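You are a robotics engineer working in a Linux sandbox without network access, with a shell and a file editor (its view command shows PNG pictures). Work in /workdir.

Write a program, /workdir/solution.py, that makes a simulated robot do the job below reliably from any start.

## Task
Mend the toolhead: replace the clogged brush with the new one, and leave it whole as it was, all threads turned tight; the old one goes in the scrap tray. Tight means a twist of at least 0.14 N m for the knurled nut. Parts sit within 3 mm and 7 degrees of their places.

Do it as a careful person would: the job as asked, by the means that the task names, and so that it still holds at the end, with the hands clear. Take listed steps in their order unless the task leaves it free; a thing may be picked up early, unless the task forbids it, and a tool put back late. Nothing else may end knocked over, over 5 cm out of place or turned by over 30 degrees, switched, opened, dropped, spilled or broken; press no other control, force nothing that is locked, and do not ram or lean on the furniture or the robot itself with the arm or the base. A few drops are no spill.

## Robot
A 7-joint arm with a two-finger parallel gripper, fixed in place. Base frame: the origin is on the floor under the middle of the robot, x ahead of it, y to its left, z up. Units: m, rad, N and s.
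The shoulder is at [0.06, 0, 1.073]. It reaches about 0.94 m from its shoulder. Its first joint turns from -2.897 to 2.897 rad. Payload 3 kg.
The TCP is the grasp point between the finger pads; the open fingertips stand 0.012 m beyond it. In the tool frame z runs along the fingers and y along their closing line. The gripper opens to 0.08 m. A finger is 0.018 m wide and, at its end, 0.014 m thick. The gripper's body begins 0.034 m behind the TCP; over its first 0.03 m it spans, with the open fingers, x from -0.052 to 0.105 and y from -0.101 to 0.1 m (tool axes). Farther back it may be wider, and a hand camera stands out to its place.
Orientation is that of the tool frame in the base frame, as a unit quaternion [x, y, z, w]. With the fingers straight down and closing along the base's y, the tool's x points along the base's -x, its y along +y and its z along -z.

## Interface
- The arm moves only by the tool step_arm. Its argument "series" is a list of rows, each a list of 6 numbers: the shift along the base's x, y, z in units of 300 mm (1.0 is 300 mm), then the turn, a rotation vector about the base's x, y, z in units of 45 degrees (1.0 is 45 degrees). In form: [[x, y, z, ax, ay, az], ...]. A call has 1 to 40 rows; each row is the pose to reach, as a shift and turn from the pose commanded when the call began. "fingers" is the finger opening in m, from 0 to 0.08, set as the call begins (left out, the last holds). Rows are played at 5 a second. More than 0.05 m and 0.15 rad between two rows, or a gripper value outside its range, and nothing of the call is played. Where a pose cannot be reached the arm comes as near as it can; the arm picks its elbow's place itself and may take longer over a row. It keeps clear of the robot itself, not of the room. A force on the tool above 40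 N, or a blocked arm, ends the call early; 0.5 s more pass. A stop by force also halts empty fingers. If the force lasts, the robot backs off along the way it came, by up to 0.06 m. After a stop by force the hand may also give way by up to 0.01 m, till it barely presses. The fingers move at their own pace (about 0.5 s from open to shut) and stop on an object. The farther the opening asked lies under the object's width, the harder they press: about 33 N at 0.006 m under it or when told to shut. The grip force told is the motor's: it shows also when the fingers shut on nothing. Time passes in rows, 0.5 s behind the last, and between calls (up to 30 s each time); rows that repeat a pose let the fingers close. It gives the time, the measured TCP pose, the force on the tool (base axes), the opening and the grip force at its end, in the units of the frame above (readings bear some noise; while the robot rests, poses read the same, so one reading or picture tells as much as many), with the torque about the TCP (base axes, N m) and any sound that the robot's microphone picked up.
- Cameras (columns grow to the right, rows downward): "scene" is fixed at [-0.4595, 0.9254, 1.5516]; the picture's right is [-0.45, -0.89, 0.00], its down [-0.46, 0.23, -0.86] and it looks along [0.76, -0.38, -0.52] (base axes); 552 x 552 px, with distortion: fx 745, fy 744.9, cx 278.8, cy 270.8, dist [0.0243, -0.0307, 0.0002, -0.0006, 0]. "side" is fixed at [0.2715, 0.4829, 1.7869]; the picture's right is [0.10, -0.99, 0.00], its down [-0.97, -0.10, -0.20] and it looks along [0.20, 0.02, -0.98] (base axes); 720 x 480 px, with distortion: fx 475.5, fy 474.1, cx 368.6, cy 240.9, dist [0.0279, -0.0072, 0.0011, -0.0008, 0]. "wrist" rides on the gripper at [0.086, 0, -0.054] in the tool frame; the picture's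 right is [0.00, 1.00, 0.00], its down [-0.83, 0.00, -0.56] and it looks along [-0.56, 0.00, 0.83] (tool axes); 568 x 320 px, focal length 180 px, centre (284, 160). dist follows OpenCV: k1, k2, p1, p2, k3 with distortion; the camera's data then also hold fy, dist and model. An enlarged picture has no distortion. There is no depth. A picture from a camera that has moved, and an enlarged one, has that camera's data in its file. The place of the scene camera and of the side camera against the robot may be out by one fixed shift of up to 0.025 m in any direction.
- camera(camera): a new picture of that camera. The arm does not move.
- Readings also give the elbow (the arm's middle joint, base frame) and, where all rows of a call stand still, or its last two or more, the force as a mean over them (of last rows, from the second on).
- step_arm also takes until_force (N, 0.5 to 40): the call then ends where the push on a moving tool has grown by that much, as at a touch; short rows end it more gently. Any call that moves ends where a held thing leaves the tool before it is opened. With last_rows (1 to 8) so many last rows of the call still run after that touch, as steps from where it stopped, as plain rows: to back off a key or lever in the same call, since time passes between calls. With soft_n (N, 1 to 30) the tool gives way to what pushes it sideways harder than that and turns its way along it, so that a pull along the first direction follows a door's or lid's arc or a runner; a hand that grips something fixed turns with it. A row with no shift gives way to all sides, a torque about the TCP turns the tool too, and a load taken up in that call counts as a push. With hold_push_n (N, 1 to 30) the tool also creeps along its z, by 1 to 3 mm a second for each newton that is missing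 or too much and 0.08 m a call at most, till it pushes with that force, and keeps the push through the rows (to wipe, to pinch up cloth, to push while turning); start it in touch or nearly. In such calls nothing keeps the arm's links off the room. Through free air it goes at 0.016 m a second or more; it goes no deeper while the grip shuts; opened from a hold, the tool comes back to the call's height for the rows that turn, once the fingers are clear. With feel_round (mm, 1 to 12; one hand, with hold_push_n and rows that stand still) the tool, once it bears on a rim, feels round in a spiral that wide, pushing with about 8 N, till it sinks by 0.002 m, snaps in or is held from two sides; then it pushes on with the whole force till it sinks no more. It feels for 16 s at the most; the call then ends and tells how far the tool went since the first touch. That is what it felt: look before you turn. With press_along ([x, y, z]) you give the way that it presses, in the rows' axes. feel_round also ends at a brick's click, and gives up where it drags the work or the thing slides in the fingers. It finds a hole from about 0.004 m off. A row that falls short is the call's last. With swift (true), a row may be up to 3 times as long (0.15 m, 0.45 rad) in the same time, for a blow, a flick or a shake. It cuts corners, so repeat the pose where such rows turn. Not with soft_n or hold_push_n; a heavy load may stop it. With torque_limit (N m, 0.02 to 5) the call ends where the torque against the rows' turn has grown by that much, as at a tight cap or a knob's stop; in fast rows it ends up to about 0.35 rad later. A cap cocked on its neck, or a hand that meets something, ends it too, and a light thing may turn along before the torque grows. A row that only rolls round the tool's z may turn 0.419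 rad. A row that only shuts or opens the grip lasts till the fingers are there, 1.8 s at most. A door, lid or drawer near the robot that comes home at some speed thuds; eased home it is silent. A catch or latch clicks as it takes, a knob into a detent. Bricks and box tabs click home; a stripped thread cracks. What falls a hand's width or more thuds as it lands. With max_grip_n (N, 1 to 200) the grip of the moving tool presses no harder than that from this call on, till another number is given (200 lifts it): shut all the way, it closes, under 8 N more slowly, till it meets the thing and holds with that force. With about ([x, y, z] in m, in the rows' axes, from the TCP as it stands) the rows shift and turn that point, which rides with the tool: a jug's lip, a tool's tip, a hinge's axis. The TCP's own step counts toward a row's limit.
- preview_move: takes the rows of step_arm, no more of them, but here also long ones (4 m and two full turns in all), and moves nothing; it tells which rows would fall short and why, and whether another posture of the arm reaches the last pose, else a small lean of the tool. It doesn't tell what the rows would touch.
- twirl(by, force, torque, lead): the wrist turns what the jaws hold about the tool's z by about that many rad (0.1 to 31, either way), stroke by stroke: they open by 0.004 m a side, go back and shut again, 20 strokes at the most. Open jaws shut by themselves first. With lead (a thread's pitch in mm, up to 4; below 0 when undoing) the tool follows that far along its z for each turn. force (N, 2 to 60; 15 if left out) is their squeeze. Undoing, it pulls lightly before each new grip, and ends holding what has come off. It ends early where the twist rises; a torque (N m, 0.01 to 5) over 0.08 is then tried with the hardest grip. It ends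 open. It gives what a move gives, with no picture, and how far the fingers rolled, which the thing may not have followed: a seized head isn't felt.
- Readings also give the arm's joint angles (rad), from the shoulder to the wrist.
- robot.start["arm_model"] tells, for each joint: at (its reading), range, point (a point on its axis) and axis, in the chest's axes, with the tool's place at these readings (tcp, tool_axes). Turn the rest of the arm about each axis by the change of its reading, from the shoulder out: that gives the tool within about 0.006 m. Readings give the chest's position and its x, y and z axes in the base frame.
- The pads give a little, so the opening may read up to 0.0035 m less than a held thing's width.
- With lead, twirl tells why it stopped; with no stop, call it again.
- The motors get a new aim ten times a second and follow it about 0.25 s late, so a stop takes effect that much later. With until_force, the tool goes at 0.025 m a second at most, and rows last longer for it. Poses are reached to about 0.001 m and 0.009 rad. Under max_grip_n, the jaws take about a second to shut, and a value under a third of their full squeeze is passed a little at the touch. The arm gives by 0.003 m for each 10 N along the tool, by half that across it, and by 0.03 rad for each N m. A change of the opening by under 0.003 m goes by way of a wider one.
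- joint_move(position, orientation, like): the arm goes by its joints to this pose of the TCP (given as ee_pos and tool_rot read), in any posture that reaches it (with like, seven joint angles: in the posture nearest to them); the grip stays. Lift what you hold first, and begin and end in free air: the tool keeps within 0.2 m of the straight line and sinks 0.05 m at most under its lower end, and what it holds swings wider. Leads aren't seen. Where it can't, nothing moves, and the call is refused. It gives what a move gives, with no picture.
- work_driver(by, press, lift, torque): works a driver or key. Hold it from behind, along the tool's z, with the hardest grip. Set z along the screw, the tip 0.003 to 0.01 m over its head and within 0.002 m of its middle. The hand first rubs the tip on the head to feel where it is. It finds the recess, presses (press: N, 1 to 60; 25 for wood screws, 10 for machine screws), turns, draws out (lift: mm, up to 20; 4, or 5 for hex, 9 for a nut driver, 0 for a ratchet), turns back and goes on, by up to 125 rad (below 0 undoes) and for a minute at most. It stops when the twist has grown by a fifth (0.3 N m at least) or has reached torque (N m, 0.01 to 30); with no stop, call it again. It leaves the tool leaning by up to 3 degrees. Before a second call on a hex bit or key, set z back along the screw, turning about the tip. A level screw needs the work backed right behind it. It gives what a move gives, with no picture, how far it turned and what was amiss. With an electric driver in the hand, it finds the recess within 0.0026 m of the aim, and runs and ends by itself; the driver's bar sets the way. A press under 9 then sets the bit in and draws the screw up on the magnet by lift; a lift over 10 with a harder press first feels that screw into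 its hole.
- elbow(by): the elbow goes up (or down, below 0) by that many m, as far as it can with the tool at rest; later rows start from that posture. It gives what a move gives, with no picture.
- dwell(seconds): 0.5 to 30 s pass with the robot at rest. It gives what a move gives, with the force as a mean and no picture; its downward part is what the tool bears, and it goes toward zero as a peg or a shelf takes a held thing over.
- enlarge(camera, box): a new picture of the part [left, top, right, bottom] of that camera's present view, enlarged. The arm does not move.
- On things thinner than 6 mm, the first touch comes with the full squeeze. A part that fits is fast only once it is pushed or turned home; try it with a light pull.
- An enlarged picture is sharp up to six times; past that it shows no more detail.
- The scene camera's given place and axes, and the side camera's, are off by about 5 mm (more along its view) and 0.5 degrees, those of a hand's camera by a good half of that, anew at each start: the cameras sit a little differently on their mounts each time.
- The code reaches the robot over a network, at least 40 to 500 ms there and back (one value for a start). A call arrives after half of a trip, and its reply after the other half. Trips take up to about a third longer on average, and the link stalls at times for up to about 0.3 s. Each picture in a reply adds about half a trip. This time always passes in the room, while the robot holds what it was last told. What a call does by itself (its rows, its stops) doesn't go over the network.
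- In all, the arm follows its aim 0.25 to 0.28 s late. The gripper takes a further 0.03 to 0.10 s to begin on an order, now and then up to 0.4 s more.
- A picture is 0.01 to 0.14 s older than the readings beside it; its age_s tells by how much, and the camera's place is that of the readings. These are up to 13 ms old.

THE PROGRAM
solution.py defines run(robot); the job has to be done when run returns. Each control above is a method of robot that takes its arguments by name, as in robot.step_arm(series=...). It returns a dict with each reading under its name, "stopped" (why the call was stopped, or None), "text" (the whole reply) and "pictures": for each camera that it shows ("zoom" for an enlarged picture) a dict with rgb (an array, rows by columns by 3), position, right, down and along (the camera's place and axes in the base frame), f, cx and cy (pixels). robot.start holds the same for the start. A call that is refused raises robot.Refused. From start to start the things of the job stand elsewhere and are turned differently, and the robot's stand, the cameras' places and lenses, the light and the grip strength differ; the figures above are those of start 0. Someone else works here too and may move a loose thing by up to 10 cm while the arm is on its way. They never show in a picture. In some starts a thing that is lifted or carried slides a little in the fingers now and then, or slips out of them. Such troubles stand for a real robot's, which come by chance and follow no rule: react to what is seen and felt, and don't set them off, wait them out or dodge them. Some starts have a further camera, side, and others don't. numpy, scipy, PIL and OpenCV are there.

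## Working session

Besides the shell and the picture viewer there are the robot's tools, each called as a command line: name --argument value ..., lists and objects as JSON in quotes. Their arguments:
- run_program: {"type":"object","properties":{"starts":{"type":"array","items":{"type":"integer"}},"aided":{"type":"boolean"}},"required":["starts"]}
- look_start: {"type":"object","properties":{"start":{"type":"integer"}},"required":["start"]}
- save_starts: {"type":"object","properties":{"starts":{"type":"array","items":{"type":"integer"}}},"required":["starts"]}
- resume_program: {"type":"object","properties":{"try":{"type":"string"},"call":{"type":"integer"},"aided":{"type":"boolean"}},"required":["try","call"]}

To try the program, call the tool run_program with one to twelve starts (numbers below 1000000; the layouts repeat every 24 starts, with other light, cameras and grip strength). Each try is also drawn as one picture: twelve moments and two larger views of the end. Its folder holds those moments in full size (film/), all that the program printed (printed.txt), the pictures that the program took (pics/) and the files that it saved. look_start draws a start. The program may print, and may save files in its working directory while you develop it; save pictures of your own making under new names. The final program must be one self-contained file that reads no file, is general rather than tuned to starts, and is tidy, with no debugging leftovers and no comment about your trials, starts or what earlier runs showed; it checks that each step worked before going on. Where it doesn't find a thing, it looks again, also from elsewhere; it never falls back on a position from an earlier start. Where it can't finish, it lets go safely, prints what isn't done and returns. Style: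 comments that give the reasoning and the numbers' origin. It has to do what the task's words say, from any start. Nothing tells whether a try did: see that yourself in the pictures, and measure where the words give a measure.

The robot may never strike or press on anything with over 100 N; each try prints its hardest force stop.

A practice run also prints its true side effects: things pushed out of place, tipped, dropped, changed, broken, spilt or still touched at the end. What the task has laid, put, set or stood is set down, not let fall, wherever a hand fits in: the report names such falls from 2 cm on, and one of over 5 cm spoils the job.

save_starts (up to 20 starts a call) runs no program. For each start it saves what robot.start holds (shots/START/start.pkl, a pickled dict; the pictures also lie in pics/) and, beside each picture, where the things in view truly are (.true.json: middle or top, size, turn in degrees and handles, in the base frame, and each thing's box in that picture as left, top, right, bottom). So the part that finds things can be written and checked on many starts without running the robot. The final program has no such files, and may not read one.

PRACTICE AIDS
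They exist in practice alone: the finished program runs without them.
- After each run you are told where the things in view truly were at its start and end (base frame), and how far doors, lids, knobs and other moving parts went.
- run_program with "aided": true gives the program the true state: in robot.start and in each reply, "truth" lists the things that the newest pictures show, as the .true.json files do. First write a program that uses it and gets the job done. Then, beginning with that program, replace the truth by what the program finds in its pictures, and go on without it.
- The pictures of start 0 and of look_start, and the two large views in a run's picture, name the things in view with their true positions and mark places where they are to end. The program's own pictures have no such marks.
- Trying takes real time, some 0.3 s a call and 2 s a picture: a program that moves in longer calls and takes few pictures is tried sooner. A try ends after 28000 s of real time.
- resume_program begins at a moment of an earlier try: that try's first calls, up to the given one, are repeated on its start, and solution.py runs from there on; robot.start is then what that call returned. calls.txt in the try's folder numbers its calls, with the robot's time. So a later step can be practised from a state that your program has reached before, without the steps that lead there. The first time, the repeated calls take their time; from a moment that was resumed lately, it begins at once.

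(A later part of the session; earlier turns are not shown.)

```bash
cd /workdir && sed -n 1,250p src/scene.py
```

```text
# ---------------------------------------------------------------------------------------------
# What stands where, and how the hand gets about among it
# ---------------------------------------------------------------------------------------------

def cheapest(plans):
    """Of these plans, each (cost, stance), the one of least cost. Its stance is None if none can be done."""
    return min([(np.inf, None), *plans], key=lambda plan: plan[0])


def gap_between(points, shape, pose):
    """How near the nearest of the points is to a body; 0.1 m or more is all the same."""
    near = pose.into(points[np.linalg.norm(points - pose.p, axis=1) < 0.3])
    return min(piece.gaps(near).min(initial=0.1) for piece in shape)


def first_easy(plans):
    """The stance of the first plan that is easy, at a cost under 2, or else of the cheapest."""
    tried = []
    for plan in plans:
        tried.append(plan)
        if plan[0] < 2:
            break
    return cheapest(tried)[1]


class Scene:
    def __init__(self, robot):
        self.arm = Arm(robot)
        self.table = None
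        self.places = {}        # the pose of each thing that is not in the fingers
        self.lost = []          # the things whose pose is in doubt
        self.load = {}          # the parts in the fingers, each with its height along the first one
        self.held = None        # the first one's pose in the tool frame
        self.goal = None        # the stance that the present step works from
        self.shunned = []       # the stances from which a step has failed
        self.doubted = []       # the poses in which a closer look did not find the dock

    @property
    def name(self):
        return next(iter(self.load), None)

    @staticmethod
    def shape_of(parts):
        return [piece for name, height in parts.items() for piece in raised(SHAPES[name], height / MM)]

    def known(self, name):
        """Whether a thing is neither in the fingers nor lost."""
        return name in self.places and name not in self.lost

    def bodies(self, without=()):
        return [(SHAPES[name], pose) for name, pose in self.places.items() if name not in (*without, *self.lost)]

    def in_hand(self, tool=None):
        return [(self.shape_of(self.load), (tool or self.arm.pose) * self.held)] if self.load else []

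    def seat(self, name):
        return Pose(self.places["dock"].p + SEAT[name] * UP)

    def brush_tip(self):
        """The height of a brush's tip in the toolhead."""
        return self.seat("new brush").p[2] + BRUSH_LENGTH

    def on_head(self, name):
        pose = self.places.get(name)
        return pose is not None and pose.axis[2] > 0.9 and np.hypot(*(pose.p - self.places["dock"].p)[:2]) < 0.012

    def over(self, name, points):
        """Which points lie over the floor of the tray, the top of the block or the plate of the dock."""
        piece = SHAPES[name][0]
        return (np.abs(self.places[name].into(points)[..., :2]) < [piece.a, piece.b]).all(-1)

    def floor(self, points):
        """The points, set down on whatever lies under them."""
        z = np.full(len(points), self.table.z)
        for name, height in FLOORS.items():
            z[self.over(name, points)] += height
        return np.c_[points[:, :2], z]

    def threaded(self, brush):
        """The rings that are on a brush, from its collar up."""
        middles = {ring: self.middle_on(brush, ring) for ring in RINGS if self.known(ring) and brush in self.places}
        on = [ring for ring, p in middles.items() if np.hypot(*p[:2]) < 6 * MM and 0.05 < p[2] < BRUSH_LENGTH]
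        return sorted(on, key=lambda ring: middles[ring][2])

    def middle_on(self, brush, ring):
        """A ring's middle in the frame of a brush."""
        return self.places[brush].into(middle_of(RING, self.places[ring]))

    def riders(self, name):
        """The part and those that ride on it, each with its height along it once it is upright."""
        parts = {name: 0.0}
        if name in BRUSHES:
            parts.update(zip(self.threaded(name), RING_SEATS))
        elif name == "buffer" and self.known("sleeve"):
            if np.linalg.norm(self.places["sleeve"].p - self.places[name].out(12 * MM * UP)) < 5 * MM:
                parts["sleeve"] = 12 * MM
        return parts

    def together(self, name):
        """The things that stand on or in one another with this one, itself included."""
        here = self.places[name]
        if is_level(here):
            return [name, *self.threaded(name)]
        return [n for n, pose in self.places.items() if np.hypot(*(pose.p - here.p)[:2]) < BLOCK_HOLE + 4 * MM]

    def relocate(self, name, pose):
        """Notes a thing's new pose. What is in the block or the tray goes with it."""
        old = self.places[name]
        if name in ("block", "tray"):
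            pose = standing(*pose.p, old.yaw + wrap(2 * (pose.yaw - old.yaw)) / 2)
            for part, place in self.places.items():
                if part not in OBLONG and self.over(name, middle_of(SHAPES[part], place)):
                    self.places[part] = pose * old.inverse() * place
        self.places[name] = pose
        if name in self.lost:
            self.lost.remove(name)

    def lose(self, *names):
        self.lost += [name for name in names if name not in self.lost]

    # ----- choosing stances -----

    def swept(self, s):
        """Points on the hand and on its load."""
        return np.vstack([self.arm.hull(s), *(p for body in self.in_hand(tool_at(s)) for p in rims(*body))])

    def board_gaps(self, points):
        """The gap to the tall things (the leaflet, 0.27 m high): if they were upright, and as it leans back."""
        height = points[:, 2] - self.table.z
        gap = self.table.at(self.table.to_tall, points) + 2 * np.maximum(height - 0.27, 0)
        return gap.min(), (gap + 0.4 * height).min()

    def yaws(self, point):
        return self.arm.bearing(point) + self.arm.YAWS

    def obstacles(self, ignore):
        """Points on the things. The hand comes from above, so each counts as a column down to the table."""
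        tops = np.vstack([points for body in self.bodies(ignore) for points in rims(*body)])
        tops = np.unique(np.round(tops / (2 * MM)), axis=0) * 2 * MM
        points = np.vstack([tops - depth * UP for depth in np.arange(0, 0.17, 0.012)])
        return points[points[:, 2] > self.table.z]

    def awkwardness(self, s, things, opening):
        """The cost of a stance among these obstacles: under 2 it is easy, over 20 the hand touches something."""
        arm, high = self.arm, at_height(s, self.table.z + 0.27)
        slack = min(arm.ease(s), arm.ease(high), arm.ease(self.vantage(high)))
        if slack < 0:
            return np.inf
        hand_gap, *arm_gaps = (gap_between(things, *body) for body in arm.bodies(s, opening))
        # The hand feels a touch and stops, but the wrist and the forearm do not.
        if min(arm_gaps) < 2 * MM:
            return np.inf
        points = arm.hull(s)
        upright, leaning = self.board_gaps(points)
        gap, height = min(hand_gap, *arm_gaps, leaning), points[:, 2].min() - self.table.z
        # 3 cm of room and of reach are plenty, and 1 cm over the table; then the shortest turn wins.
        lack = np.maximum([0.03 - gap, 0.3 * (0.04 - upright), 0.6 * (0.03 - slack), 0.01 - height], 0)
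        failures = sum((np.abs(s - other) < [0.03, 0.03, 0.03, 0.6, 0.2]).all() for other in self.shunned)
        touches = hand_gap < 2 * MM or height < 0
        return lack @ lack / 0.01 ** 2 + 0.05 * abs(s[3] - arm.stance[3]) + 3 * failures + 20 * touches

    def best(self, stances, ignore, opening=0.07):
        """Of these stances the one with most room and reach, as (cost, stance)."""
        things = self.obstacles(ignore)
        return cheapest((self.awkwardness(s, things, opening), s) for s in stances)

    def parking(self):
        """Bare spots for the held part where the hand (0.12 m round) has room: the best first, 6 cm or more apart."""
        table, arm = self.table, self.arm
        spots = table.spots((table.to_clutter > 0.04) & (table.to_edge > 0.05))
        radius = np.linalg.norm((spots - arm.shoulder)[:, :2], axis=1)

        def nearer_than(room, point):
            return np.maximum(room - np.linalg.norm((spots - point)[:, :2], axis=1), 0)

        tall = self.name == "cap"
        cost = np.linalg.norm(spots - self.places["dock"].p, axis=1)
        for other, pose in self.places.items():
            cost += 8 * nearer_than(0.19 if other in ("tray", "cap") else 0.21 if tall else 0.14, pose.p)
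            if tall and other in OBLONG:
                # A hand that leans toward the robot has its wrist low, 0.2 m that way.
                cost += 4 * nearer_than(0.14, pose.p - 0.2 * heading(arm.bearing(pose.p)))
        # Round parts roll if they topple, so they are kept away from the table's edge and from the end of reach.
        for room in (table.at(table.to_edge, spots), 0.92 - radius):
            cost += 40 * np.maximum(0.22 - room, 0) ** 2
        cost += 8 * np.maximum(0.15 - table.at(table.to_tall, spots), 0)
        rest, chosen = spots[[k for k in cost.argsort() if 0.42 < radius[k] < 0.81]], []
        while len(rest) and len(chosen) < 30:
            chosen.append(rest[0])
            rest = rest[np.linalg.norm(rest - rest[0], axis=1) > 0.06]
        return chosen

    def aloft(self, s):
        """The stance, raised till the hand and its load pass 2 cm over a whole toolhead."""
        return at_height(s, s[2] + self.seat("cap").p[2] + top_of(CAP) + 0.02 - self.swept(s)[:, 2].min())

    @staticmethod
    def vantage(s):
        """A leaning hand has its fingers in the camera's way, so it looks from a little behind."""
        return np.r_[s[:3] + 0.085 * np.sin(max(s[4], 0)) * heading(s[3]), s[3:]]

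    def lookout(self, point, side):
        """A stance from which the camera sees the point at a slant, looking that many rad off the arm's bearing."""
        bearing = self.arm.bearing(point)
        s = self.aloft(stance(point - 0.07 * heading(bearing + side), bearing + side, 0))
        # Nearer than 0.38 m to the shoulder the arm folds onto itself.
        s[:3] += max(0.38 - np.linalg.norm((s[:3] - self.arm.shoulder)[:2]), 0) * heading(bearing)
        for _ in range(40):
            if self.arm.slack(s) > 0.01 and self.board_gaps(self.swept(s))[1] > 0.03:
                break
            s[:3] -= 0.01 * heading(bearing)
        return s

    def travel(self, goal):
        """Rises, goes over everything and ends aloft over goal; nearer to the robot where need be."""
        arm = self.arm
        z = max(self.aloft(arm.stance + k * (goal - arm.stance))[2] for k in (0, 0.5, 1))
        start, end = at_height(arm.stance, max(z, arm.pose.p[2])), at_height(goal, z)
        least = min(arm.ease(start), arm.ease(end), 0.01) - MM

        def drawn_in(s, radius):
            out = (s[:3] - arm.shoulder)[:2]
            return np.r_[arm.shoulder[:2] + out * min(1, radius / np.linalg.norm(out)), s[2:]]

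        def margin(route):
            steps = [a + k * (b - a) for a, b in zip(route, route[1:]) for k in np.linspace(0, 1, 13)]
            return min(min(arm.ease(s) - least, self.board_gaps(self.swept(s))[1] - 0.025, 0) for s in steps)

        # The outermost route that is free wins, since that keeps the load over the table.
        routes = [[start, drawn_in(start, r), drawn_in(end, r), end] for r in (1.0, *np.arange(0.78, 0.53, -0.04))]
        for s in max(routes, key=margin):
            if np.abs(s - arm.stance).max() > 4 * MM:
                arm.move(s)
        if z - self.aloft(goal)[2] > 0.02:
            arm.move(self.aloft(goal))

    def approach(self, planner, *things):
        """Goes to look at the stance that planner gives, and plans anew while things turn out to have moved.

        If there is no such stance, the things that it is for will be looked for anew.
        """
        for _ in range(5):
            self.goal = planner()
            if self.goal is None:
                self.lose(*things)
                raise Trouble(f"the {next(iter(things), 'place')} is out of reach")
            self.travel(self.vantage(self.goal))
            if not self.glance(self.arm.view()):
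```

```bash
cd /workdir && sed -n 251,482p src/scene.py
```

```text
                return self.goal
        raise Trouble("the things keep moving")

    # ----- finding and measuring things -----

    def survey(self, camera):
        """Maps the table from above and finds the dock, the tray and the block."""
        arm = self.arm
        # The fixed camera points at the work, which gives the first bearing to look in.
        eye, along = np.array(camera["position"]), np.array(camera["along"])
        ahead = arm.bearing(eye + along * (arm.shoulder[2] - 0.3 - eye[2]) / along[2])
        height = arm.shoulder[2] + 0.05
        arm.move(at_height(arm.stance, max(height, arm.pose.p[2])))
        views = []
        # Each further sweep is wider and at another radius, to see past glare; one is turned, to see past the fingers.
        for radius, side, bearings in ((0.55, 0, (-0.36, 0, 0.36)), (0.68, 1.5, (0.6, 0.2, -0.2, -0.6)),
                                       (0.5, 0, (-1.05, -0.6, -0.18, 0.18, 0.6, 1.05))):
            for bearing in ahead + np.array(bearings):
                point = [*(arm.shoulder + radius * heading(bearing))[:2], height]
                arm.move(stance(point, (ahead + bearing) / 2 + side, 0.3), pace=0.04)
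                views.append(arm.view())
            gains = white_balance(views)
            arm.gains *= gains
            for view in views:
                view.rgb *= gains
            table = self.table = Table(views, arm.shoulder)
            self.places = {}
            for name in OBLONG:
                taken = [*self.doubted, *self.places.values()]
                finds = search(views, name, resting(name, False), table.spots(table.islands), table.CELL)
                finds = [find for find in finds if all(np.linalg.norm(find.p - other.p) > 0.05 for other in taken)]
                if finds:
                    self.places[name] = fit_resting(views, SHAPES[name], finds[0], 8 * MM)[0]
            if len(self.places) == len(OBLONG):
                return
        self.doubted = []      # no other place is left, so these get another look
        raise Trouble("not found on the table: " + ", ".join(n for n in OBLONG if n not in self.places))

    def measure_toolhead(self):
        """Looks at the dock from all round, which gives its place, the table's height and the camera's error."""
        arm, table, dock = self.arm, self.table, self.places["dock"]
        bearing = arm.bearing(dock.p)
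        views = []
        # Yaw, tilt and height over the table. Two heights and a strong lean pin down the camera's depth.
        for yaw, tilt, height in ((0.0, 0.0, 0.33), (-0.9, 0.0, 0.22), (0.7, 0.0, 0.22), (2.2, 0.0, 0.22),
                                  (2.6, 0.8, 0.25), (3.1, 0.3, 0.38)):
            s = self.vantage(stance(dock.p + height * UP, bearing + yaw, tilt))
            while arm.slack(s) < 0.005:
                s[:3] -= 0.01 * heading(bearing)
            arm.move(s, pace=0.04)
            views.append(arm.view(np.vstack(rims(DOCK, dock)) * 1.25 - 0.25 * dock.p))
        table.views.append(arm.view())
        dock, error, fit = calibrate(views, dock)
        # The dock's edges are all sharp, and every height is taken from it, so it has to fit better than the rest.
        if fit < 0.78:
            self.doubted.append(self.places["dock"])
            raise Trouble("the dock could not be measured")
        self.places["dock"], table.z, arm.error = dock, dock.p[2], error
        for view in table.views:
            view.camera = view.given.varied(error)
        # Seen at a slant, they seemed as far aside as the table's height was off: up to 35 mm.
        for name in ("tray", "block"):
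            rough = standing(*self.places[name].p[:2], table.z, self.places[name].yaw)
            self.places[name] = fit_resting(table.views, SHAPES[name], rough, 35 * MM)[0]
        for name in ("cap", "nut", *RINGS, "old brush"):
            self.places[name] = self.seat(name)
        self.places["new brush"] = max(self.holes(), key=lambda hole: sum(
            scan(view, NEW_BRUSH[1:], [hole], grid(3 * MM, MM), MM).max() for view in table.views))
        table.update(self.bodies())

    def holes(self):
        """The poses of a brush that stands in either hole of the block."""
        return [Pose(self.places["block"].out([side * BLOCK_HOLE, 0, BLOCK_SEAT])) for side in (1, -1)]

    def glance(self, view):
        """Checks the loose things that stand in view, since someone may have moved them. Tells whether one has."""
        moved = False
        for name in ("block", "tray", "cap", "nut"):
            old = self.places.get(name)
            if old is None or old.axis[2] < 0.9 or old.p[2] > self.table.z + 3 * MM:
                continue
            shape, others = SHAPES[name], self.in_hand() + self.bodies([name])
            before = support([view], shape, old, others)
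            if before > 0.85:
                continue
            spots = old.p + grid(0.13, 4 * MM)
            spots = spots[self.table.at(self.table.to_edge, spots) > 0]
            for pose in search([view], name, resting(name, False), spots)[:1]:
                pose, fit = fit_resting([view], shape, pose, 6 * MM, others)
                # A shift of up to 4 pixels may be the camera's own error.
                shifted = np.linalg.norm(pose.p - old.p) * view.scale(pose.p) > 4
                if fit > max(before + 0.15, SURE) and (shifted or before < 0.3):
                    self.relocate(name, pose)
                    moved |= shifted
        return moved

    def close_view(self, shape, pose, margin):
        points = np.vstack(rims(shape, pose))
        return self.arm.view(np.vstack([points + d for d in margin * np.vstack([np.eye(3), -np.eye(3)])]))

    def accept(self, parts, views, pose, fit):
        """Notes the pose of a stack if it fits the pictures, in outline and where need be in colour."""
        poses = {name: pose * Pose(height * UP) for name, height in parts.items()}
        others = self.in_hand() + self.bodies(parts)
        if "cap" in parts:      # its edges are faint, so its colour has a say
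            fit += 0.3 * paleness(views, pose, others)
        others.append((self.shape_of(parts), pose))
        # Rubber shows its colour all over, but shiny brass on as little as a third.
        coloured = [ring_colour(views, name, poses[name], others) > least
                    for name, least in zip(RINGS, (0.45, 0.22)) if name in parts]
        # A single ring has so few edges that half of them can fit by chance.
        good = all(coloured) and fit > (0.68 if len(coloured) == len(parts) == 1 else SURE)
        for name in poses if good else ():
            self.relocate(name, poses[name])
        return good

    def measure(self, name, within=6 * MM):
        """Measures a thing and its riders in an enlarged picture from where the hand is. Tells if it is there."""
        pose = self.places[name]
        parts = {name: 0.0} if is_level(pose) else self.riders(name)
        shape, others = self.shape_of(parts), self.in_hand() + self.bodies(parts)
        views = [self.close_view(shape, pose, 1.5 * within)]
        return self.accept(parts, views, *fit_resting(views, shape, pose, within, others))

    def require(self, name, within=6 * MM):
        """Measures a thing that has to be there. One that turns out to be farther off is measured once more."""
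        if not (self.measure(name, within) or self.measure(name, 3 * within) and self.measure(name, within)):
            self.lose(*self.riders(name))
            raise Trouble(f"the {name} is not where it should be")

    def two_views(self, name, guess):
        """Enlarged pictures of a place from two sides, which give a thing's height and lean as well."""
        views = []
        for side in (1.0, -1.0):
            self.travel(self.lookout(middle_of(SHAPES[name], guess), side))
            views.append(self.close_view(SHAPES[name], guess, 15 * MM))
        return views

    def identify(self, name, guess, views):
        """Fits a loose part either way up, and a brush with or without the rings. Tells whether it is there."""
        options = [({name: 0.0}, guess)]
        if name in ("cap", "nut") and np.hypot(*(guess.p - self.places["dock"].p)[:2]) > 0.012:
            options.append(({name: 0.0}, flipped(SHAPES[name], guess)))
        elif name in BRUSHES and set(RINGS) <= set(self.lost):
            options.append(({name: 0.0, **dict(zip(RINGS, RING_SEATS))}, guess))
        fits = [(parts, *fit_resting(views, self.shape_of(parts), pose, 8 * MM, self.in_hand() + self.bodies(parts),
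                                     loose=name not in OBLONG)) for parts, pose in options]
        # The clear cap looks nearly the same upside down, but is far likelier to stand as it was carried.
        fits.sort(key=lambda fit: -fit[2] - (0.1 if name == "cap" else 0.05) * fit[1].axis[2])
        return any(self.accept(parts, views, pose, fit) for parts, pose, fit in fits if self.vacant(name, pose))

    def vacant(self, name, pose):
        """Whether a part in that pose is not just another thing that looks like it."""
        family = BRUSHES if name in BRUSHES else RINGS if name in RINGS else ()
        taken = [self.places[other] for other in family if other != name and self.known(other)]
        if name in RINGS:      # a brush's collar is nearly as big as a ring, and reddish
            taken += [ring * Pose(-11 * MM * UP) for ring in self.collars()]
        shape = SHAPES[name]
        return all(np.linalg.norm(middle_of(shape, other) - middle_of(shape, pose)) > min(top_of(shape) / 2, 0.02)
                   for other in taken)

    def posts(self, name):
        """The poses of a part that sits on or in another thing, wholly or partly."""
        def along(start, length):
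            return [start * Pose(height * UP) for height in np.arange(0, length, 2 * MM)]

        if name in RINGS:
            return [pose for collar in self.collars() for pose in along(collar, 0.056)]
        starts = [] if name in OBLONG else [self.seat(name)] + self.holes() * (name in BRUSHES)
        return [pose for start in starts for pose in along(start, 0.012)]

    def collars(self):
        """The poses of a ring that rests on the collar of either brush."""
        return [self.places[brush] * Pose(RING_SEATS[0] * UP) for brush in BRUSHES if self.known(brush)]

    def on_posts(self, name, views):
        """The post that the part most likely is on by these pictures, if any, and the places where a ring hides."""
        shape, posts = SHAPES[name], [pose for pose in self.posts(name) if self.vacant(name, pose)]
        scores = [np.mean([scan(view, shape, [pose], grid(MM, MM), 2 * MM, self.bodies()).max() for view in views])
                  for pose in posts]
        found = [posts[np.argmax(scores)]] if max(scores, default=0) > 0.25 else []
        if name == "buffer":      # the sleeve may hide it, or have been lifted without it
            found += [self.places["sleeve"] * Pose(-12 * MM * UP)] if self.known("sleeve") else []
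            found += self.collars()
        return [pose for pose in found if pose.p[2] > self.table.z - 4 * MM and self.vacant(name, pose)]

    def on_floor(self, name, views, around, radius, grain):
        """Where the thing may stand or lie by these pictures, within that radius of a point; the likeliest first."""
        table = self.table
        spots = around + grid(radius, grain)
        spots = spots[(table.at(table.to_edge, spots) > 0) & (table.at(table.to_tall, spots) > 0)]
        spots = np.c_[spots[:, :2], np.full(len(spots), table.z)] if name in OBLONG else self.floor(spots)
        return search(views, name, resting(name, True), spots, grain, self.bodies())

    def find(self, name):
        """Looks for a lost thing: from all sides round its last place, then to the left and to the right."""
        last, tried = self.places[name].p, []
        for aside in (0, 0.25, -0.25):
            point, views = last + aside * heading(self.arm.bearing(last) + np.pi / 2), []
            # A part that falls from the hand's height can roll about 0.4 m.
            for sides, radius in (((1.0, -0.6), 0.2), ((2.2, 3.1), 0.42)):
                for side in sides:
                    self.travel(self.lookout(point, side))
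                    views.append(self.arm.view())
                    self.glance(views[-1])
                    if name not in self.lost:
                        return
                if any(self.identify(name, guess, self.two_views(name, guess)) for guess in self.on_posts(name, views)):
                    return
                guesses = [guess for guess in self.on_floor(name, views, point, radius, 5 * MM)
                           if all(np.linalg.norm(guess.p - other.p) > 0.01 for other in tried)]
                for guess in guesses[:3]:
                    # The close pictures tell better how it lies, and whether its colours are right.
                    close = self.two_views(name, guess)
                    for pose in self.on_floor(name, close, middle_of(SHAPES[name], guess), 18 * MM, 2 * MM)[:1]:
                        if self.identify(name, pose, close):
                            return
                    tried.append(guess)
        raise Hopeless(f"the {name} is nowhere to be seen")

    def measure_held(self):
        """Sees how the load lies in the fingers now, since it may have slid."""
        (shape, pose), = self.in_hand()
        view = self.close_view(shape, pose, 8 * MM)
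        fits = [fit_held(view, shape, self.held)]
        # A long part can also slide toward its foot farther than one fit looks.
        if fits[0][1] < SURE:
            fits += [fit_held(view, shape, self.held * Pose(-slide * UP)) for slide in (0.018, 0.036)]
        held, fit = max(fits, key=lambda found: found[1])
        # Little else can lie between the fingers, so less support will do.
        if fit > 0.75 * SURE:
            self.held = held
```

```bash
cd /workdir && sed -n 1,310p src/job.py
```

```text
# ---------------------------------------------------------------------------------------------
# Taking and putting
# ---------------------------------------------------------------------------------------------

@dataclass
class Grip:
    """How a part is gripped. The heights are the TCP's along the part, in mm, as it stands, lies or is upside down."""
    width: float
    standing: float
    lying: float
    upside_down: float = 0
    # For a standing part, the best first. Leaning lengthens the reach, most of all at about 0.9 rad.
    tilts: tuple = (0, 0.3, 0.55, 0.85)


GRIPS = {"cap": Grip(44 * MM, 78, 86, 25),
         # Held by its top, so that the palm stays over the brush's tip when the nut is on its thread.
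         "nut": Grip(32 * MM, 46, 32, 6),
         # An upright hand meets the brush's tip before it gets down to the rings; leaning 50 degrees it holds both.
         "buffer": Grip(21 * MM, 12, 6, 0, (0.87,)),
         "sleeve": Grip(21 * MM, 12, 6, 0, (0.87,)),
         # Taken with the hand leaning back, it lies nearly level once the hand leans forward.
         "old brush": Grip(8 * MM, 90, 75, tilts=(-0.78, -0.65)),
         # By the shaft above the rings, which ride on its collar.
         "new brush": Grip(7 * MM, 99, 75)}


# At the end of its reach the arm gets less far down. Rings may then slide this far on the brush by themselves.
SHORT = 18 * MM


def opened(width):
    """The opening that leaves 12 mm on each side of a thing that wide."""
    return min(width + 24 * MM, 0.08)


def askew(pose, yaw):
    """How far a part that lies is turned from the way in which the hand looks, either end first."""
    return wrap(2 * (direction_of(pose) - yaw)) / 2 if is_level(pose) else 0.0


def span(name, skew):
    """A part's width between fingers that are that far askew to it; they cover 30 mm of its length at most."""
    width, length, skew = GRIPS[name].width, top_of(SHAPES[name]), abs(skew)
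    return min(width * np.cos(skew) + length * np.sin(skew), width / np.cos(skew) + 30 * MM * np.tan(skew))


class Handling(Scene):
    def lean(self):
        """The hand's tilt at which the held part is upright."""
        return np.arctan2(self.held.axis[0], -self.held.axis[2])

    def can_stand(self):
        """Whether the hand can lean far enough to stand its load upright, and holds it squarely."""
        return abs(self.lean()) < 1.05 and abs(self.held.axis[1]) < 0.2

    def grip_at(self, name, pose, yaw, tilt):
        """The stance that grips a part in that pose, the fingertips 1.5 mm or more over what it rests on."""
        grip, length, skew = GRIPS[name], top_of(SHAPES[name]) / MM, askew(pose, yaw)
        if is_level(pose):
            height = grip.lying
            if name in BRUSHES:      # 22 mm beyond its rings' middles, or by its handle if only bristles are left there
                height = max([height, *(self.middle_on(name, ring)[2] / MM + 22 for ring in self.threaded(name))])
                height = height if height < 108 else 25
            elif heading(yaw) @ pose.axis < 0:      # near the end that the hand leans to
                height = length - height
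            if abs(skew) < 0.22:
                yaw += skew
            elif length < 50:       # else the fingers would slide off a corner
                height = length / 2
        elif pose.axis[2] > 0:      # no deeper than leaves 3 mm between the palm and the part's top
            depth = (PALM - 3 * MM - grip.width / 2 * abs(np.sin(tilt))) / np.cos(tilt)
            height = max(grip.standing, length - depth / MM)
        else:
            height = grip.upside_down
        point = pose.out(height * MM * UP)
        lowest = self.floor(point[None])[0, 2] + (1.5 + 12 * np.cos(tilt) + 9 * abs(np.sin(tilt))) * MM
        return stance([*point[:2], max(point[2], lowest)], yaw, tilt)

    def lying_grip(self, name, pose, tilt, turns, ignore=()):
        """The best grip on a part that lies, with the hand looking one of these turns away from its top."""
        top, limits = direction_of(pose), self.yaws(pose.p)
        yaws = np.add.outer(turns, top + 2 * np.pi * np.arange(-1, 2)).ravel()
        stances = [self.grip_at(name, pose, yaw, tilt) for yaw in yaws if limits[0] <= yaw <= limits[-1]]
        return self.best(stances, ignore, opened(span(name, askew(pose, top + turns[0]))))

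    def raising_grip(self, name, pose, ignore=()):
        """Leaning 45 degrees toward the top of a part that lies, the hand can stand it up by leaning as far back."""
        return self.lying_grip(name, pose, 0.8, [0, np.pi] if name in RINGS else [0], ignore)

    def any_grips(self, name, pose, ignore):
        """Grips that only serve to lay a part somewhere else; askew ones get at what lies far off or by a wall."""
        for skew in (0, 0.45, 0.9, 1.4):
            for tilt in (0, 0.25, -0.25, 0.5, 0.8) if span(name, skew) < 0.066 else ():
                cost, s = self.lying_grip(name, pose, tilt, [skew, -skew, np.pi + skew, np.pi - skew], ignore)
                yield cost + skew, s

    def plan_grip(self, name):
        """The best stance to take a part with, such that it can then be put where it belongs."""
        pose, ignore = self.places[name], self.together(name)
        tilts, opening = GRIPS[name].tilts, opened(GRIPS[name].width)
        if is_level(pose):
            cost, s = self.raising_grip(name, pose, ignore)
            return s if cost < 4 and name != "old brush" else first_easy(self.any_grips(name, pose, ignore))
        if pose.axis[2] < 0 and name not in RINGS:
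            tilts = (-0.6,)       # to be laid on its side first
        elif name in RINGS and not any(name in self.threaded(brush) for brush in BRUSHES):
            tilts = (0.7, 0.5, 0.3, 0)      # more would bring the hand's body down on the table
        options = []
        for tilt in tilts:
            cost, s = self.best([self.grip_at(name, pose, yaw, tilt) for yaw in self.yaws(pose.p)], ignore, opening)
            if not self.on_head(name):
                point = self.seat(name).out(GRIPS[name].standing * MM * UP)
                cost += self.best([stance(point, yaw, tilt) for yaw in self.yaws(point)], self.together("dock"))[0]
            options.append((cost + 4 * abs(tilt - tilts[0]), s))
        return cheapest(options)[1]

    def descend(self, goal, opening):
        """Comes down to a stance with the fingers that far open."""
        arm = self.arm
        arm.fingers(opening)
        arm.settle(at_height(goal, arm.pose.p[2]))
        if arm.slide(goal, stride=0.02) and arm.pose.p[2] - goal[2] > 4 * MM:
            raise Blocked("the hand met something on its way down")
        arm.settle(at_height(goal, max(goal[2], arm.pose.p[2] - MM)))

    def shut(self, name):
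        """Shuts the fingers on a part, and checks its width; the pads give by up to 3.5 mm."""
        arm, pose = self.arm, self.places[name]
        skew = askew(pose, arm.stance[3])
        arm.fingers(0.0)
        if -4 * MM < arm.opening - GRIPS[name].width < 1.5 * MM:
            # The pads have centred it between them and squared it to their closing line.
            self.held = arm.pose.inverse() * pose.turned(-skew, arm.pose.p)
            if name in RINGS and self.held.axis[2] > 0:      # a ring is the same either way up
                self.held = flipped(RING, self.held)
            self.held = Pose(self.held.p * [1, 0, 1], tool_at(stance([0, 0, 0], 0, self.lean())).R.T)
        elif abs(skew) > 0.22 and arm.opening > 8 * MM:
            self.held = arm.pose.inverse() * pose
        else:
            self.lose(*self.riders(name))
            raise Trouble(f"the fingers missed the {name}")
        self.hold(self.riders(name))

    def hold(self, parts):
        """Notes that these parts are in the fingers."""
        self.arm.gripped, self.load = self.arm.opening, parts
        for part in parts:
            del self.places[part]

    def grip(self, name):
        """Goes to a part and shuts the fingers on it."""
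        goal = self.approach(lambda: self.plan_grip(name), name)
        self.require(name)
        pose = self.places[name]
        goal = self.grip_at(name, pose, *goal[3:])
        self.descend(goal, opened(span(name, askew(pose, goal[3]))))
        self.shut(name)

    def comes_free(self, twist=0.0):
        """Raises the held part by 1 cm, turning it, and weighs it. If the toolhead came along, it is set back.

        A part weighs under 0.7 N, and the toolhead, which only stands in its dock, over 2 N.
        """
        arm = self.arm
        before = arm.stance
        arm.move(before + [0, 0, 6 * MM, twist, 0], pace=1.5 * MM)
        # The last way is straight up, so that rubbing in the dock adds to the weight instead of hiding it.
        arm.move(at_height(arm.stance, before[2] + 10 * MM), pace=3 * MM)
        if arm.load() < 1.3:
            return True
        arm.slide(at_height(arm.stance, before[2]))
        return False

    def lift(self):
        """Draws the load straight up and aloft, gently, since it has to come off or out of its post."""
        arm = self.arm
        start = arm.stance
        if arm.slide(self.aloft(start), force=6, stride=0.025):
            name = self.name
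            arm.slide(start)
            self.let_go(arm.pose * self.held)
            raise Trouble(f"the {name} is caught")

    def take(self, name):
        self.grip(name)
        self.lift()

    def note(self, pose):
        """Notes that the load is out of the fingers, in that pose."""
        for part, height in self.load.items():
            self.places[part] = pose * Pose(height * UP)
        self.load = {}

    def open(self, pose):
        self.arm.fingers(opened(max(GRIPS[self.name].width, self.arm.opening)))
        self.note(pose)

    def let_go(self, pose):
        self.open(pose)
        self.arm.move(self.aloft(self.arm.stance), pace=0.015)

    def leave(self, pose, within=6 * MM):
        """Lets go, and looks whether the parts are where they were put. If not, they will be searched for."""
        arm, name, load = self.arm, self.name, self.load
        self.let_go(pose)
        if abs(arm.stance[4]) > 0.4:
            self.travel(self.lookout(middle_of(SHAPES[name], pose), 0.8))
        if self.measure(name, within):
            return
        # A light part can cling to a finger and come up with it. Then the fingers shut on it again.
        arm.fingers(0.0)
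        if arm.opening > GRIPS[name].width / 2:
            self.hold(load)
            raise Trouble(f"the {name} clung to a finger")
        arm.fingers(opened(GRIPS[name].width))
        self.lose(*load)
        raise Trouble(f"the {name} is not where it was put")

    def upright(self, foot, yaw):
        """The stance that stands the held part upright with its foot there."""
        return stance(foot - tool_at(stance([0, 0, 0], yaw, self.lean())).R @ self.held.p, yaw, self.lean())

    def plan_upright(self, feet, ignore=()):
        """A stance that stands the held part on one of these points, the first if that is easy."""
        opening = opened(GRIPS[self.name].width)
        return first_easy(self.best([self.upright(foot, yaw) for yaw in self.yaws(foot)], ignore, opening)
                          for foot in feet)

    def lower(self, foot, mouth, slack=4 * MM, tip=None):
        """Lowers the held part till it rests with its foot at that point, or no more than slack over it.

        It is lined up over the height mouth. tip is the height of a brush's tip that the palm must not meet.
        """
        arm, yaw = self.arm, self.arm.stance[3]

        def aim(offset=np.zeros(3)):
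            self.measure_held()
            return self.upright(foot + offset, yaw)

        goal = aim()
        arm.settle(at_height(goal, arm.pose.p[2]))
        over = goal[2] + mouth - foot[2] + 0.012
        if arm.pose.p[2] > over + 0.02:
            arm.slide(at_height(goal, over), stride=0.06)
            goal = aim()
        for tries in range(16):
            arm.settle(at_height(goal, arm.pose.p[2]))
            bottom = max(goal[2] - 16 * MM, goal[2] + self.table.z + 2 * MM - arm.hull(goal)[:, 2].min())
            if tip and abs(goal[4]) < 0.75:
                bottom = max(bottom, tip + 2 * MM - PALM / np.cos(goal[4]))
            while arm.slack(at_height(goal, bottom)) < 0 and bottom < goal[2] + SHORT:
                bottom += MM
            arm.slide(at_height(goal, bottom))
            rest = arm.pose.p[2] - goal[2]
            # A sleeve that has lost its buffer goes 12 mm deeper; the look after letting go will show that.
            if rest < -14.5 * MM:
                raise Trouble(f"the {self.name} finds nothing to rest on")
            # The more often it stops a little short, the likelier it is that its height in the fingers was misjudged.
            if rest < max(slack + 0.5 * MM * tries, bottom - goal[2] + 2 * MM):
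                return
            # No rim stops the cap 12 to 40 mm short, so then it has slid that far in the fingers.
            if self.name == "cap" and 0.012 < rest < 0.04:
                return
            if self.name == "cap" and abs(foot[2] + rest - self.brush_tip()) < 5 * MM:
                self.held = flipped(CAP, self.held)
                raise Trouble("the cap stops on the brush's tip, so its closed end is down")
            # It has caught on a rim. Turns by the golden angle spread the tries evenly, 2 mm apart and out to 4.6 mm.
            arm.slide(at_height(arm.stance, arm.pose.p[2] + 4 * MM), force=6)
            goal = aim(1.2 * MM * np.sqrt(tries + 1) * heading(yaw + 2.4 * tries))
        raise Trouble(f"the {self.name} does not go down")

    def park(self):
        """Stands the held part on the table."""
        goal = self.approach(lambda: self.plan_upright(self.parking()))
        foot = self.floor((tool_at(goal) * self.held).p[None])[0]
        self.lower(foot, foot[2], slack=8 * MM)
        self.leave(Pose(foot), 14 * MM)

    def lay(self, spots, drawback, into=()):
        """Lays the held part on its side at one of the floor points that spots gives.

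        drawback gives the cost of its lying in a pose. into names the thing that it is laid in, if any.
        """
        arm, name = self.arm, self.name
        self.measure_held()

        def laid(spot, yaw):
            # A brush is let down foot first, 10 degrees off level, which keeps the hand over the tray's rim.
            tilt = self.lean() - np.sign(self.lean()) * (1.4 if name in BRUSHES else np.pi / 2)
            part = tool_at(stance([0, 0, 0], yaw, tilt)) * self.held
            lowest = np.vstack(rims(self.shape_of(self.load), part))[:, 2].min()
            s = stance(spot - [*middle_of(SHAPES[name], part)[:2], lowest], yaw, tilt)
            s[2] += max(spot[2] + 2 * MM - arm.hull(s)[:, 2].min(), 0)
            return s, lying(name, direction_of(part)).moved(spot)

        def plan(spot):
            ways = [laid(spot, yaw) for yaw in self.yaws(spot)]
            return cheapest((self.best([s], into, opened(arm.opening))[0] + drawback(pose), s) for s, pose in ways)

        goal = self.approach(lambda: first_easy(map(plan, spots())), *into)
        for thing in into:
            self.require(thing, 8 * MM)
        middle = middle_of(SHAPES[name], tool_at(goal) * self.held)
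        spot = min(spots(), key=lambda point: np.linalg.norm(point - middle))
        self.measure_held()
        goal, pose = laid(spot, goal[3])
        arm.settle(at_height(goal, arm.pose.p[2]))
```

```bash
cd /workdir && sed -n 311,610p src/job.py
```

```text
        if not arm.slide(at_height(goal, goal[2] + 0.025), stride=0.06):
            arm.slide(at_height(goal, goal[2] - 3 * MM), force=2.5)
        if arm.pose.p[2] - goal[2] > 0.012:
            raise Trouble(f"the {name} does not get down")
        self.leave(pose, 12 * MM)

    def lay_handy(self):
        """Lays the held part on the table such that it can be stood up from there, even if it ends 0.2 rad off."""
        def drawback(pose):      # a grip that low costs 1 anywhere
            return max(self.raising_grip(self.name, pose.turned(off, pose.p))[0] for off in (0.2, -0.2)) - 1

        self.lay(self.parking, drawback)

    def shake_down(self):
        """Holds a brush upright by its handle, so that its rings slide back to the collar, and lays it down again."""
        self.approach(lambda: self.plan_upright(self.parking()))
        self.lay_handy()

    def recover(self, trouble):
        """Gets the hand clear after a trouble. What it still carries, it keeps."""
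        arm = self.arm
        if self.goal is not None and not isinstance(trouble, Slipped):
            self.shunned += [self.goal] * (4 if isinstance(trouble, Blocked) else 1)
        if self.load and isinstance(trouble, Slipped):
            self.lose(*self.load)
            arm.gripped, width = None, arm.gripped
            arm.load()
            arm.gripped = width
        if self.load and (not arm.gripped or arm.empty()):
            self.lose(*self.load)
            self.open(arm.pose * self.held)
        elif not self.load:
            arm.fingers(min(arm.opening + 0.015, 0.08))
        elif not self.comes_free():      # it has taken hold on the toolhead after all
            self.leave(self.seat(self.name))
        if "cap" in self.places or self.load:
            top = self.aloft(arm.stance)
            if arm.pose.p[2] < top[2]:
                arm.slide(top, force=8, stride=0.03)
        # The reach of each stance is reckoned with the elbow up.
        arm.call("elbow", by=0.2)


# ---------------------------------------------------------------------------------------------
# The job
# ---------------------------------------------------------------------------------------------

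class Job(Handling):
    def __init__(self, robot):
        super().__init__(robot)
        self.camera = robot.start["pictures"]["scene"]
        self.ready = False      # the table is mapped and the camera calibrated
        self.laid = False       # the old brush was set down in the tray, and did not just fall in
        self.tight = False      # the nut
        self.fast = False       # the cap
        self.checked = False    # the last look

    def look_round(self):
        self.survey(self.camera)
        self.measure_toolhead()
        self.ready = True

    def cap_off(self):
        self.grip("cap")
        # A straight pull would lift the whole toolhead; a small twist pops the cap, and it must rise meanwhile,
        # or it snaps on again. The first twist is toward the middle of the wrist's range.
        way = np.sign(self.yaws(self.arm.pose.p).mean() - self.arm.stance[3])
        if not any(self.comes_free(way * twist) for twist in (0.25, 0.5, -0.5)):
            self.let_go(self.seat("cap"))
            raise Trouble("the cap does not come off")
        self.lift()

    def nut_stance(self, yaw):
        """Upright over the nut, the palm 3 mm clear of the brush's tip; the fingertips then hold its top 5 mm."""
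        return stance([*self.places["dock"].p[:2], self.brush_tip() - PALM + 3 * MM], yaw, 0)

    def down_to_nut(self, yaw):
        self.approach(lambda: self.nut_stance(yaw))
        self.require("nut")
        self.descend(self.nut_stance(yaw), 0.05)

    def nut_off(self):
        """Undoes the nut in strokes over the wrist's whole range; its 22 rad take five.

        The toolhead hangs on it meanwhile, square in its dock, and sinks away as the thread ends.
        So the nut is never let go half off, where it would fall back askew and bind.
        """
        arm, yaws = self.arm, self.yaws(self.places["dock"].p)
        self.down_to_nut(yaws[1])
        for stroke in range(1, 9):
            self.shut("nut")
            if self.comes_free(yaws[-2] - yaws[1]):
                return self.lift()
            self.open(self.seat("nut").moved(THREAD * min(stroke / 5, 1) * UP))
            arm.move(self.nut_stance(yaws[1]))
            arm.settle(self.nut_stance(yaws[1]))
        raise Trouble("the nut does not come off")

    def rings_on(self):
        """Threads the held rings on the new brush, wherever that stands."""
        height = RING_SEATS[len(self.threaded("new brush"))]

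        def foot():
            return self.places["new brush"].out(height * UP)

        def plan():
            low, high = (self.plan_upright([foot() + rise * UP], self.together("new brush")) for rise in (0, SHORT))
            return high if low is None else low

        self.approach(plan, "new brush")
        self.require("new brush")
        tip = self.places["new brush"].p[2] + BRUSH_LENGTH
        self.lower(foot(), tip, slack=8 * MM, tip=tip)
        self.leave(Pose(foot()))

    def into_tray(self):
        def drawback(pose):      # more than 33 degrees across the tray, it would lie on the rim
            return 0 if abs(askew(pose, self.places["tray"].yaw)) < 0.58 else np.inf

        try:
            self.lay(lambda: [self.places["tray"].out(FLOORS["tray"] * UP)], drawback, ("tray",))
        finally:
            self.laid = not self.load

    def mount(self, rise=0.0):
        """Lowers the held part onto or into the toolhead, till it rests that high over its seat. Gives that pose."""
        name = self.name
        self.approach(lambda: self.plan_upright([self.seat(name).p], self.together("dock")))
        pose = self.seat(name).moved(rise * UP)
        if name == "new brush":
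            # Seen from its tip, a brush's height in the fingers is 6 mm uncertain; the body's rim is 48 mm up.
            self.lower(pose.p, self.table.z + top_of(DOCK), slack=10 * MM)
        else:
            self.lower(pose.p, self.brush_tip(), tip=self.brush_tip() if name == "nut" else None)
        return pose

    def brush_in(self):
        self.leave(self.mount())

    def nut_on(self):
        self.leave(self.mount(THREAD))

    def tighten(self):
        """Turns the nut down to 0.23 N m: well over the 0.14 asked for, and under the 0.3 at which the pads slip."""
        arm = self.arm
        self.down_to_nut(arm.bearing(self.places["dock"].p) + 0.8)
        for _ in range(6):
            stopped = arm.call("twirl", by=7.5, force=20, torque=0.23, lead=1.5)["stopped"] or ""
            if stopped:
                break
            arm.settle(self.nut_stance(arm.stance[3]))
        arm.fingers(0.055)
        arm.move(self.aloft(arm.stance), pace=0.015)
        if not self.identify("nut", self.seat("nut"), self.two_views("nut", self.seat("nut"))):
            self.lose("nut")
            raise Trouble("the nut is not on the toolhead")
        # A nut that binds askew gives the twist too, but stands high.
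        if self.places["nut"].p[2] - self.seat("nut").p[2] > THREAD / 2:
            self.nut_off()
            raise Trouble("the nut did not run down its thread")
        if "rose to the torque" not in stopped:
            raise Trouble("the nut is not tight yet")
        self.tight = True

    def cap_on(self):
        pose = self.mount()
        # Held aslant it would swing under the push, so it is then gripped anew.
        if abs(self.lean()) > 0.6:
            self.leave(pose)
        self.press_cap()

    def press_cap(self):
        """Pushes the cap home, no harder than it needs, and tries it with a light pull."""
        arm = self.arm
        if not self.load:
            self.grip("cap")
        for force in (14, 22, 32):
            rows = [[0, 0, -k * MM, 0, 0, 0] for k in range(2, 27, 2)]
            if not arm.play(rows, until_force=force):
                arm.play(-np.array(rows))
            if not self.comes_free():
                self.leave(self.seat("cap"))
                self.fast = True
                return
            arm.slide(at_height(arm.stance, arm.pose.p[2] - 0.012))
        raise Trouble("the cap does not hold")

    def last_look(self):
        """Someone may have moved the tray or the brush in it meanwhile."""
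        self.travel(self.lookout(self.places["tray"].p, 0.0))
        self.glance(self.arm.view())
        self.require("tray", 8 * MM)
        self.require("old brush", 12 * MM)
        self.checked = True

    def scrapped(self):
        pose = self.places.get("old brush")
        return self.laid and pose is not None and self.over("tray", pose.out(np.outer([0, BRUSH_LENGTH], UP))).all()

    def missing(self):
        """The parts that the toolhead still lacks, in the order in which they go on."""
        brush = self.on_head("new brush")
        rings = self.threaded("new brush") if brush else []
        there = {"new brush": brush, "buffer": rings[:1] == RINGS[:1], "sleeve": rings == RINGS,
                 "nut": self.tight, "cap": self.fast}
        return [name for name in there if not there[name]]

    def where_to(self):
        """The step that puts the held part where it has to go now."""
        name = self.name
        if name == "old brush":
            return self.into_tray
        if not self.can_stand():
            return self.lay_handy
        if name == "new brush":
            return self.brush_in if self.held.inverse().p[2] > 48 * MM else self.shake_down
        if name in RINGS and name not in self.lost:
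            rings = self.threaded("new brush") + list(self.load)
            if rings == RINGS[:len(rings)] and not is_level(self.places["new brush"]):
                return self.rings_on
        elif name == self.missing()[0] and name not in self.lost:
            return self.nut_on if name == "nut" else self.cap_on
        return self.park

    def next_step(self):
        """The step that the state of things calls for, so the work goes on from wherever a trouble left it."""
        if not self.ready:
            return self.look_round
        if self.lost and self.name not in self.lost:
            return partial(self.find, next(name for name in SHAPES if name in self.lost))
        if self.load:
            return self.where_to()
        part = next(iter(self.missing()), None)
        if part not in (None, "cap") and self.on_head("cap"):
            return self.cap_off
        if part not in (None, "cap", "nut") and self.on_head("nut"):
            return self.nut_off
        # The rings go straight from the old brush onto the new one, and ride on that into the toolhead.
        for brush in reversed(BRUSHES):
            rings = self.threaded(brush)
            if rings and (brush == "old brush" or rings != RINGS[:len(rings)]):
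                return partial(self.take, "buffer" if "sleeve" in self.riders("buffer") else rings[-1])
        if not self.scrapped():
            return partial(self.take, "old brush")
        # Rings that have come loose are fetched while no brush stands out of the toolhead to be in the arm's way.
        if part == "new brush" and not is_level(self.places[part]):
            part = [*RINGS, part][len(self.threaded(part))]
        if part is None:
            return None if self.checked else self.last_look
        if part in ("nut", "cap") and self.on_head(part):
            return self.tighten if part == "nut" else self.press_cap
        return partial(self.take, part)

    def work(self):
        """Does step after step. A whole job has 17; the rest is for second tries."""
        troubles = 0
        for _ in range(70):
            step, self.goal = self.next_step(), None
            if step is None:
                return
            try:
                step()
            except Trouble as trouble:
                print("Trouble:", trouble)
                with suppress(Trouble):
                    self.recover(trouble)
                troubles += 1
                if troubles > 14:
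                    break
        raise Hopeless("too many tries")

    def withdraw(self):
        """Sets down what the hand still holds, on a bare spot or else where it is, and gets clear."""
        arm = self.arm
        with suppress(Trouble):
            if self.load:
                (self.park if self.can_stand() else self.lay_handy)()
        with suppress(Trouble):
            if self.load:
                arm.slide(at_height(arm.stance, self.table.z), stride=0.02)
                self.let_go(arm.pose * self.held)
        with suppress(Trouble):
            arm.slide(at_height(arm.stance, arm.pose.p[2] + 0.04), force=8, stride=0.04)

    def undone(self):
        if not self.ready:
            return ["all of the job"]
        return ([] if self.scrapped() else ["the old brush is not in the tray"]) + [
            f"the {name} is not fitted" for name in self.missing()]


def run(robot):
    job = Job(robot)
    try:
        job.work()
    except Exception as reason:      # whatever ends the work, the hand still has to let go safely
        print("Stopping:", reason)
    job.withdraw()
    undone = job.undone()
    print("Not done: " + "; ".join(undone) if undone else "The toolhead is mended, and the old brush is in the tray.")
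```

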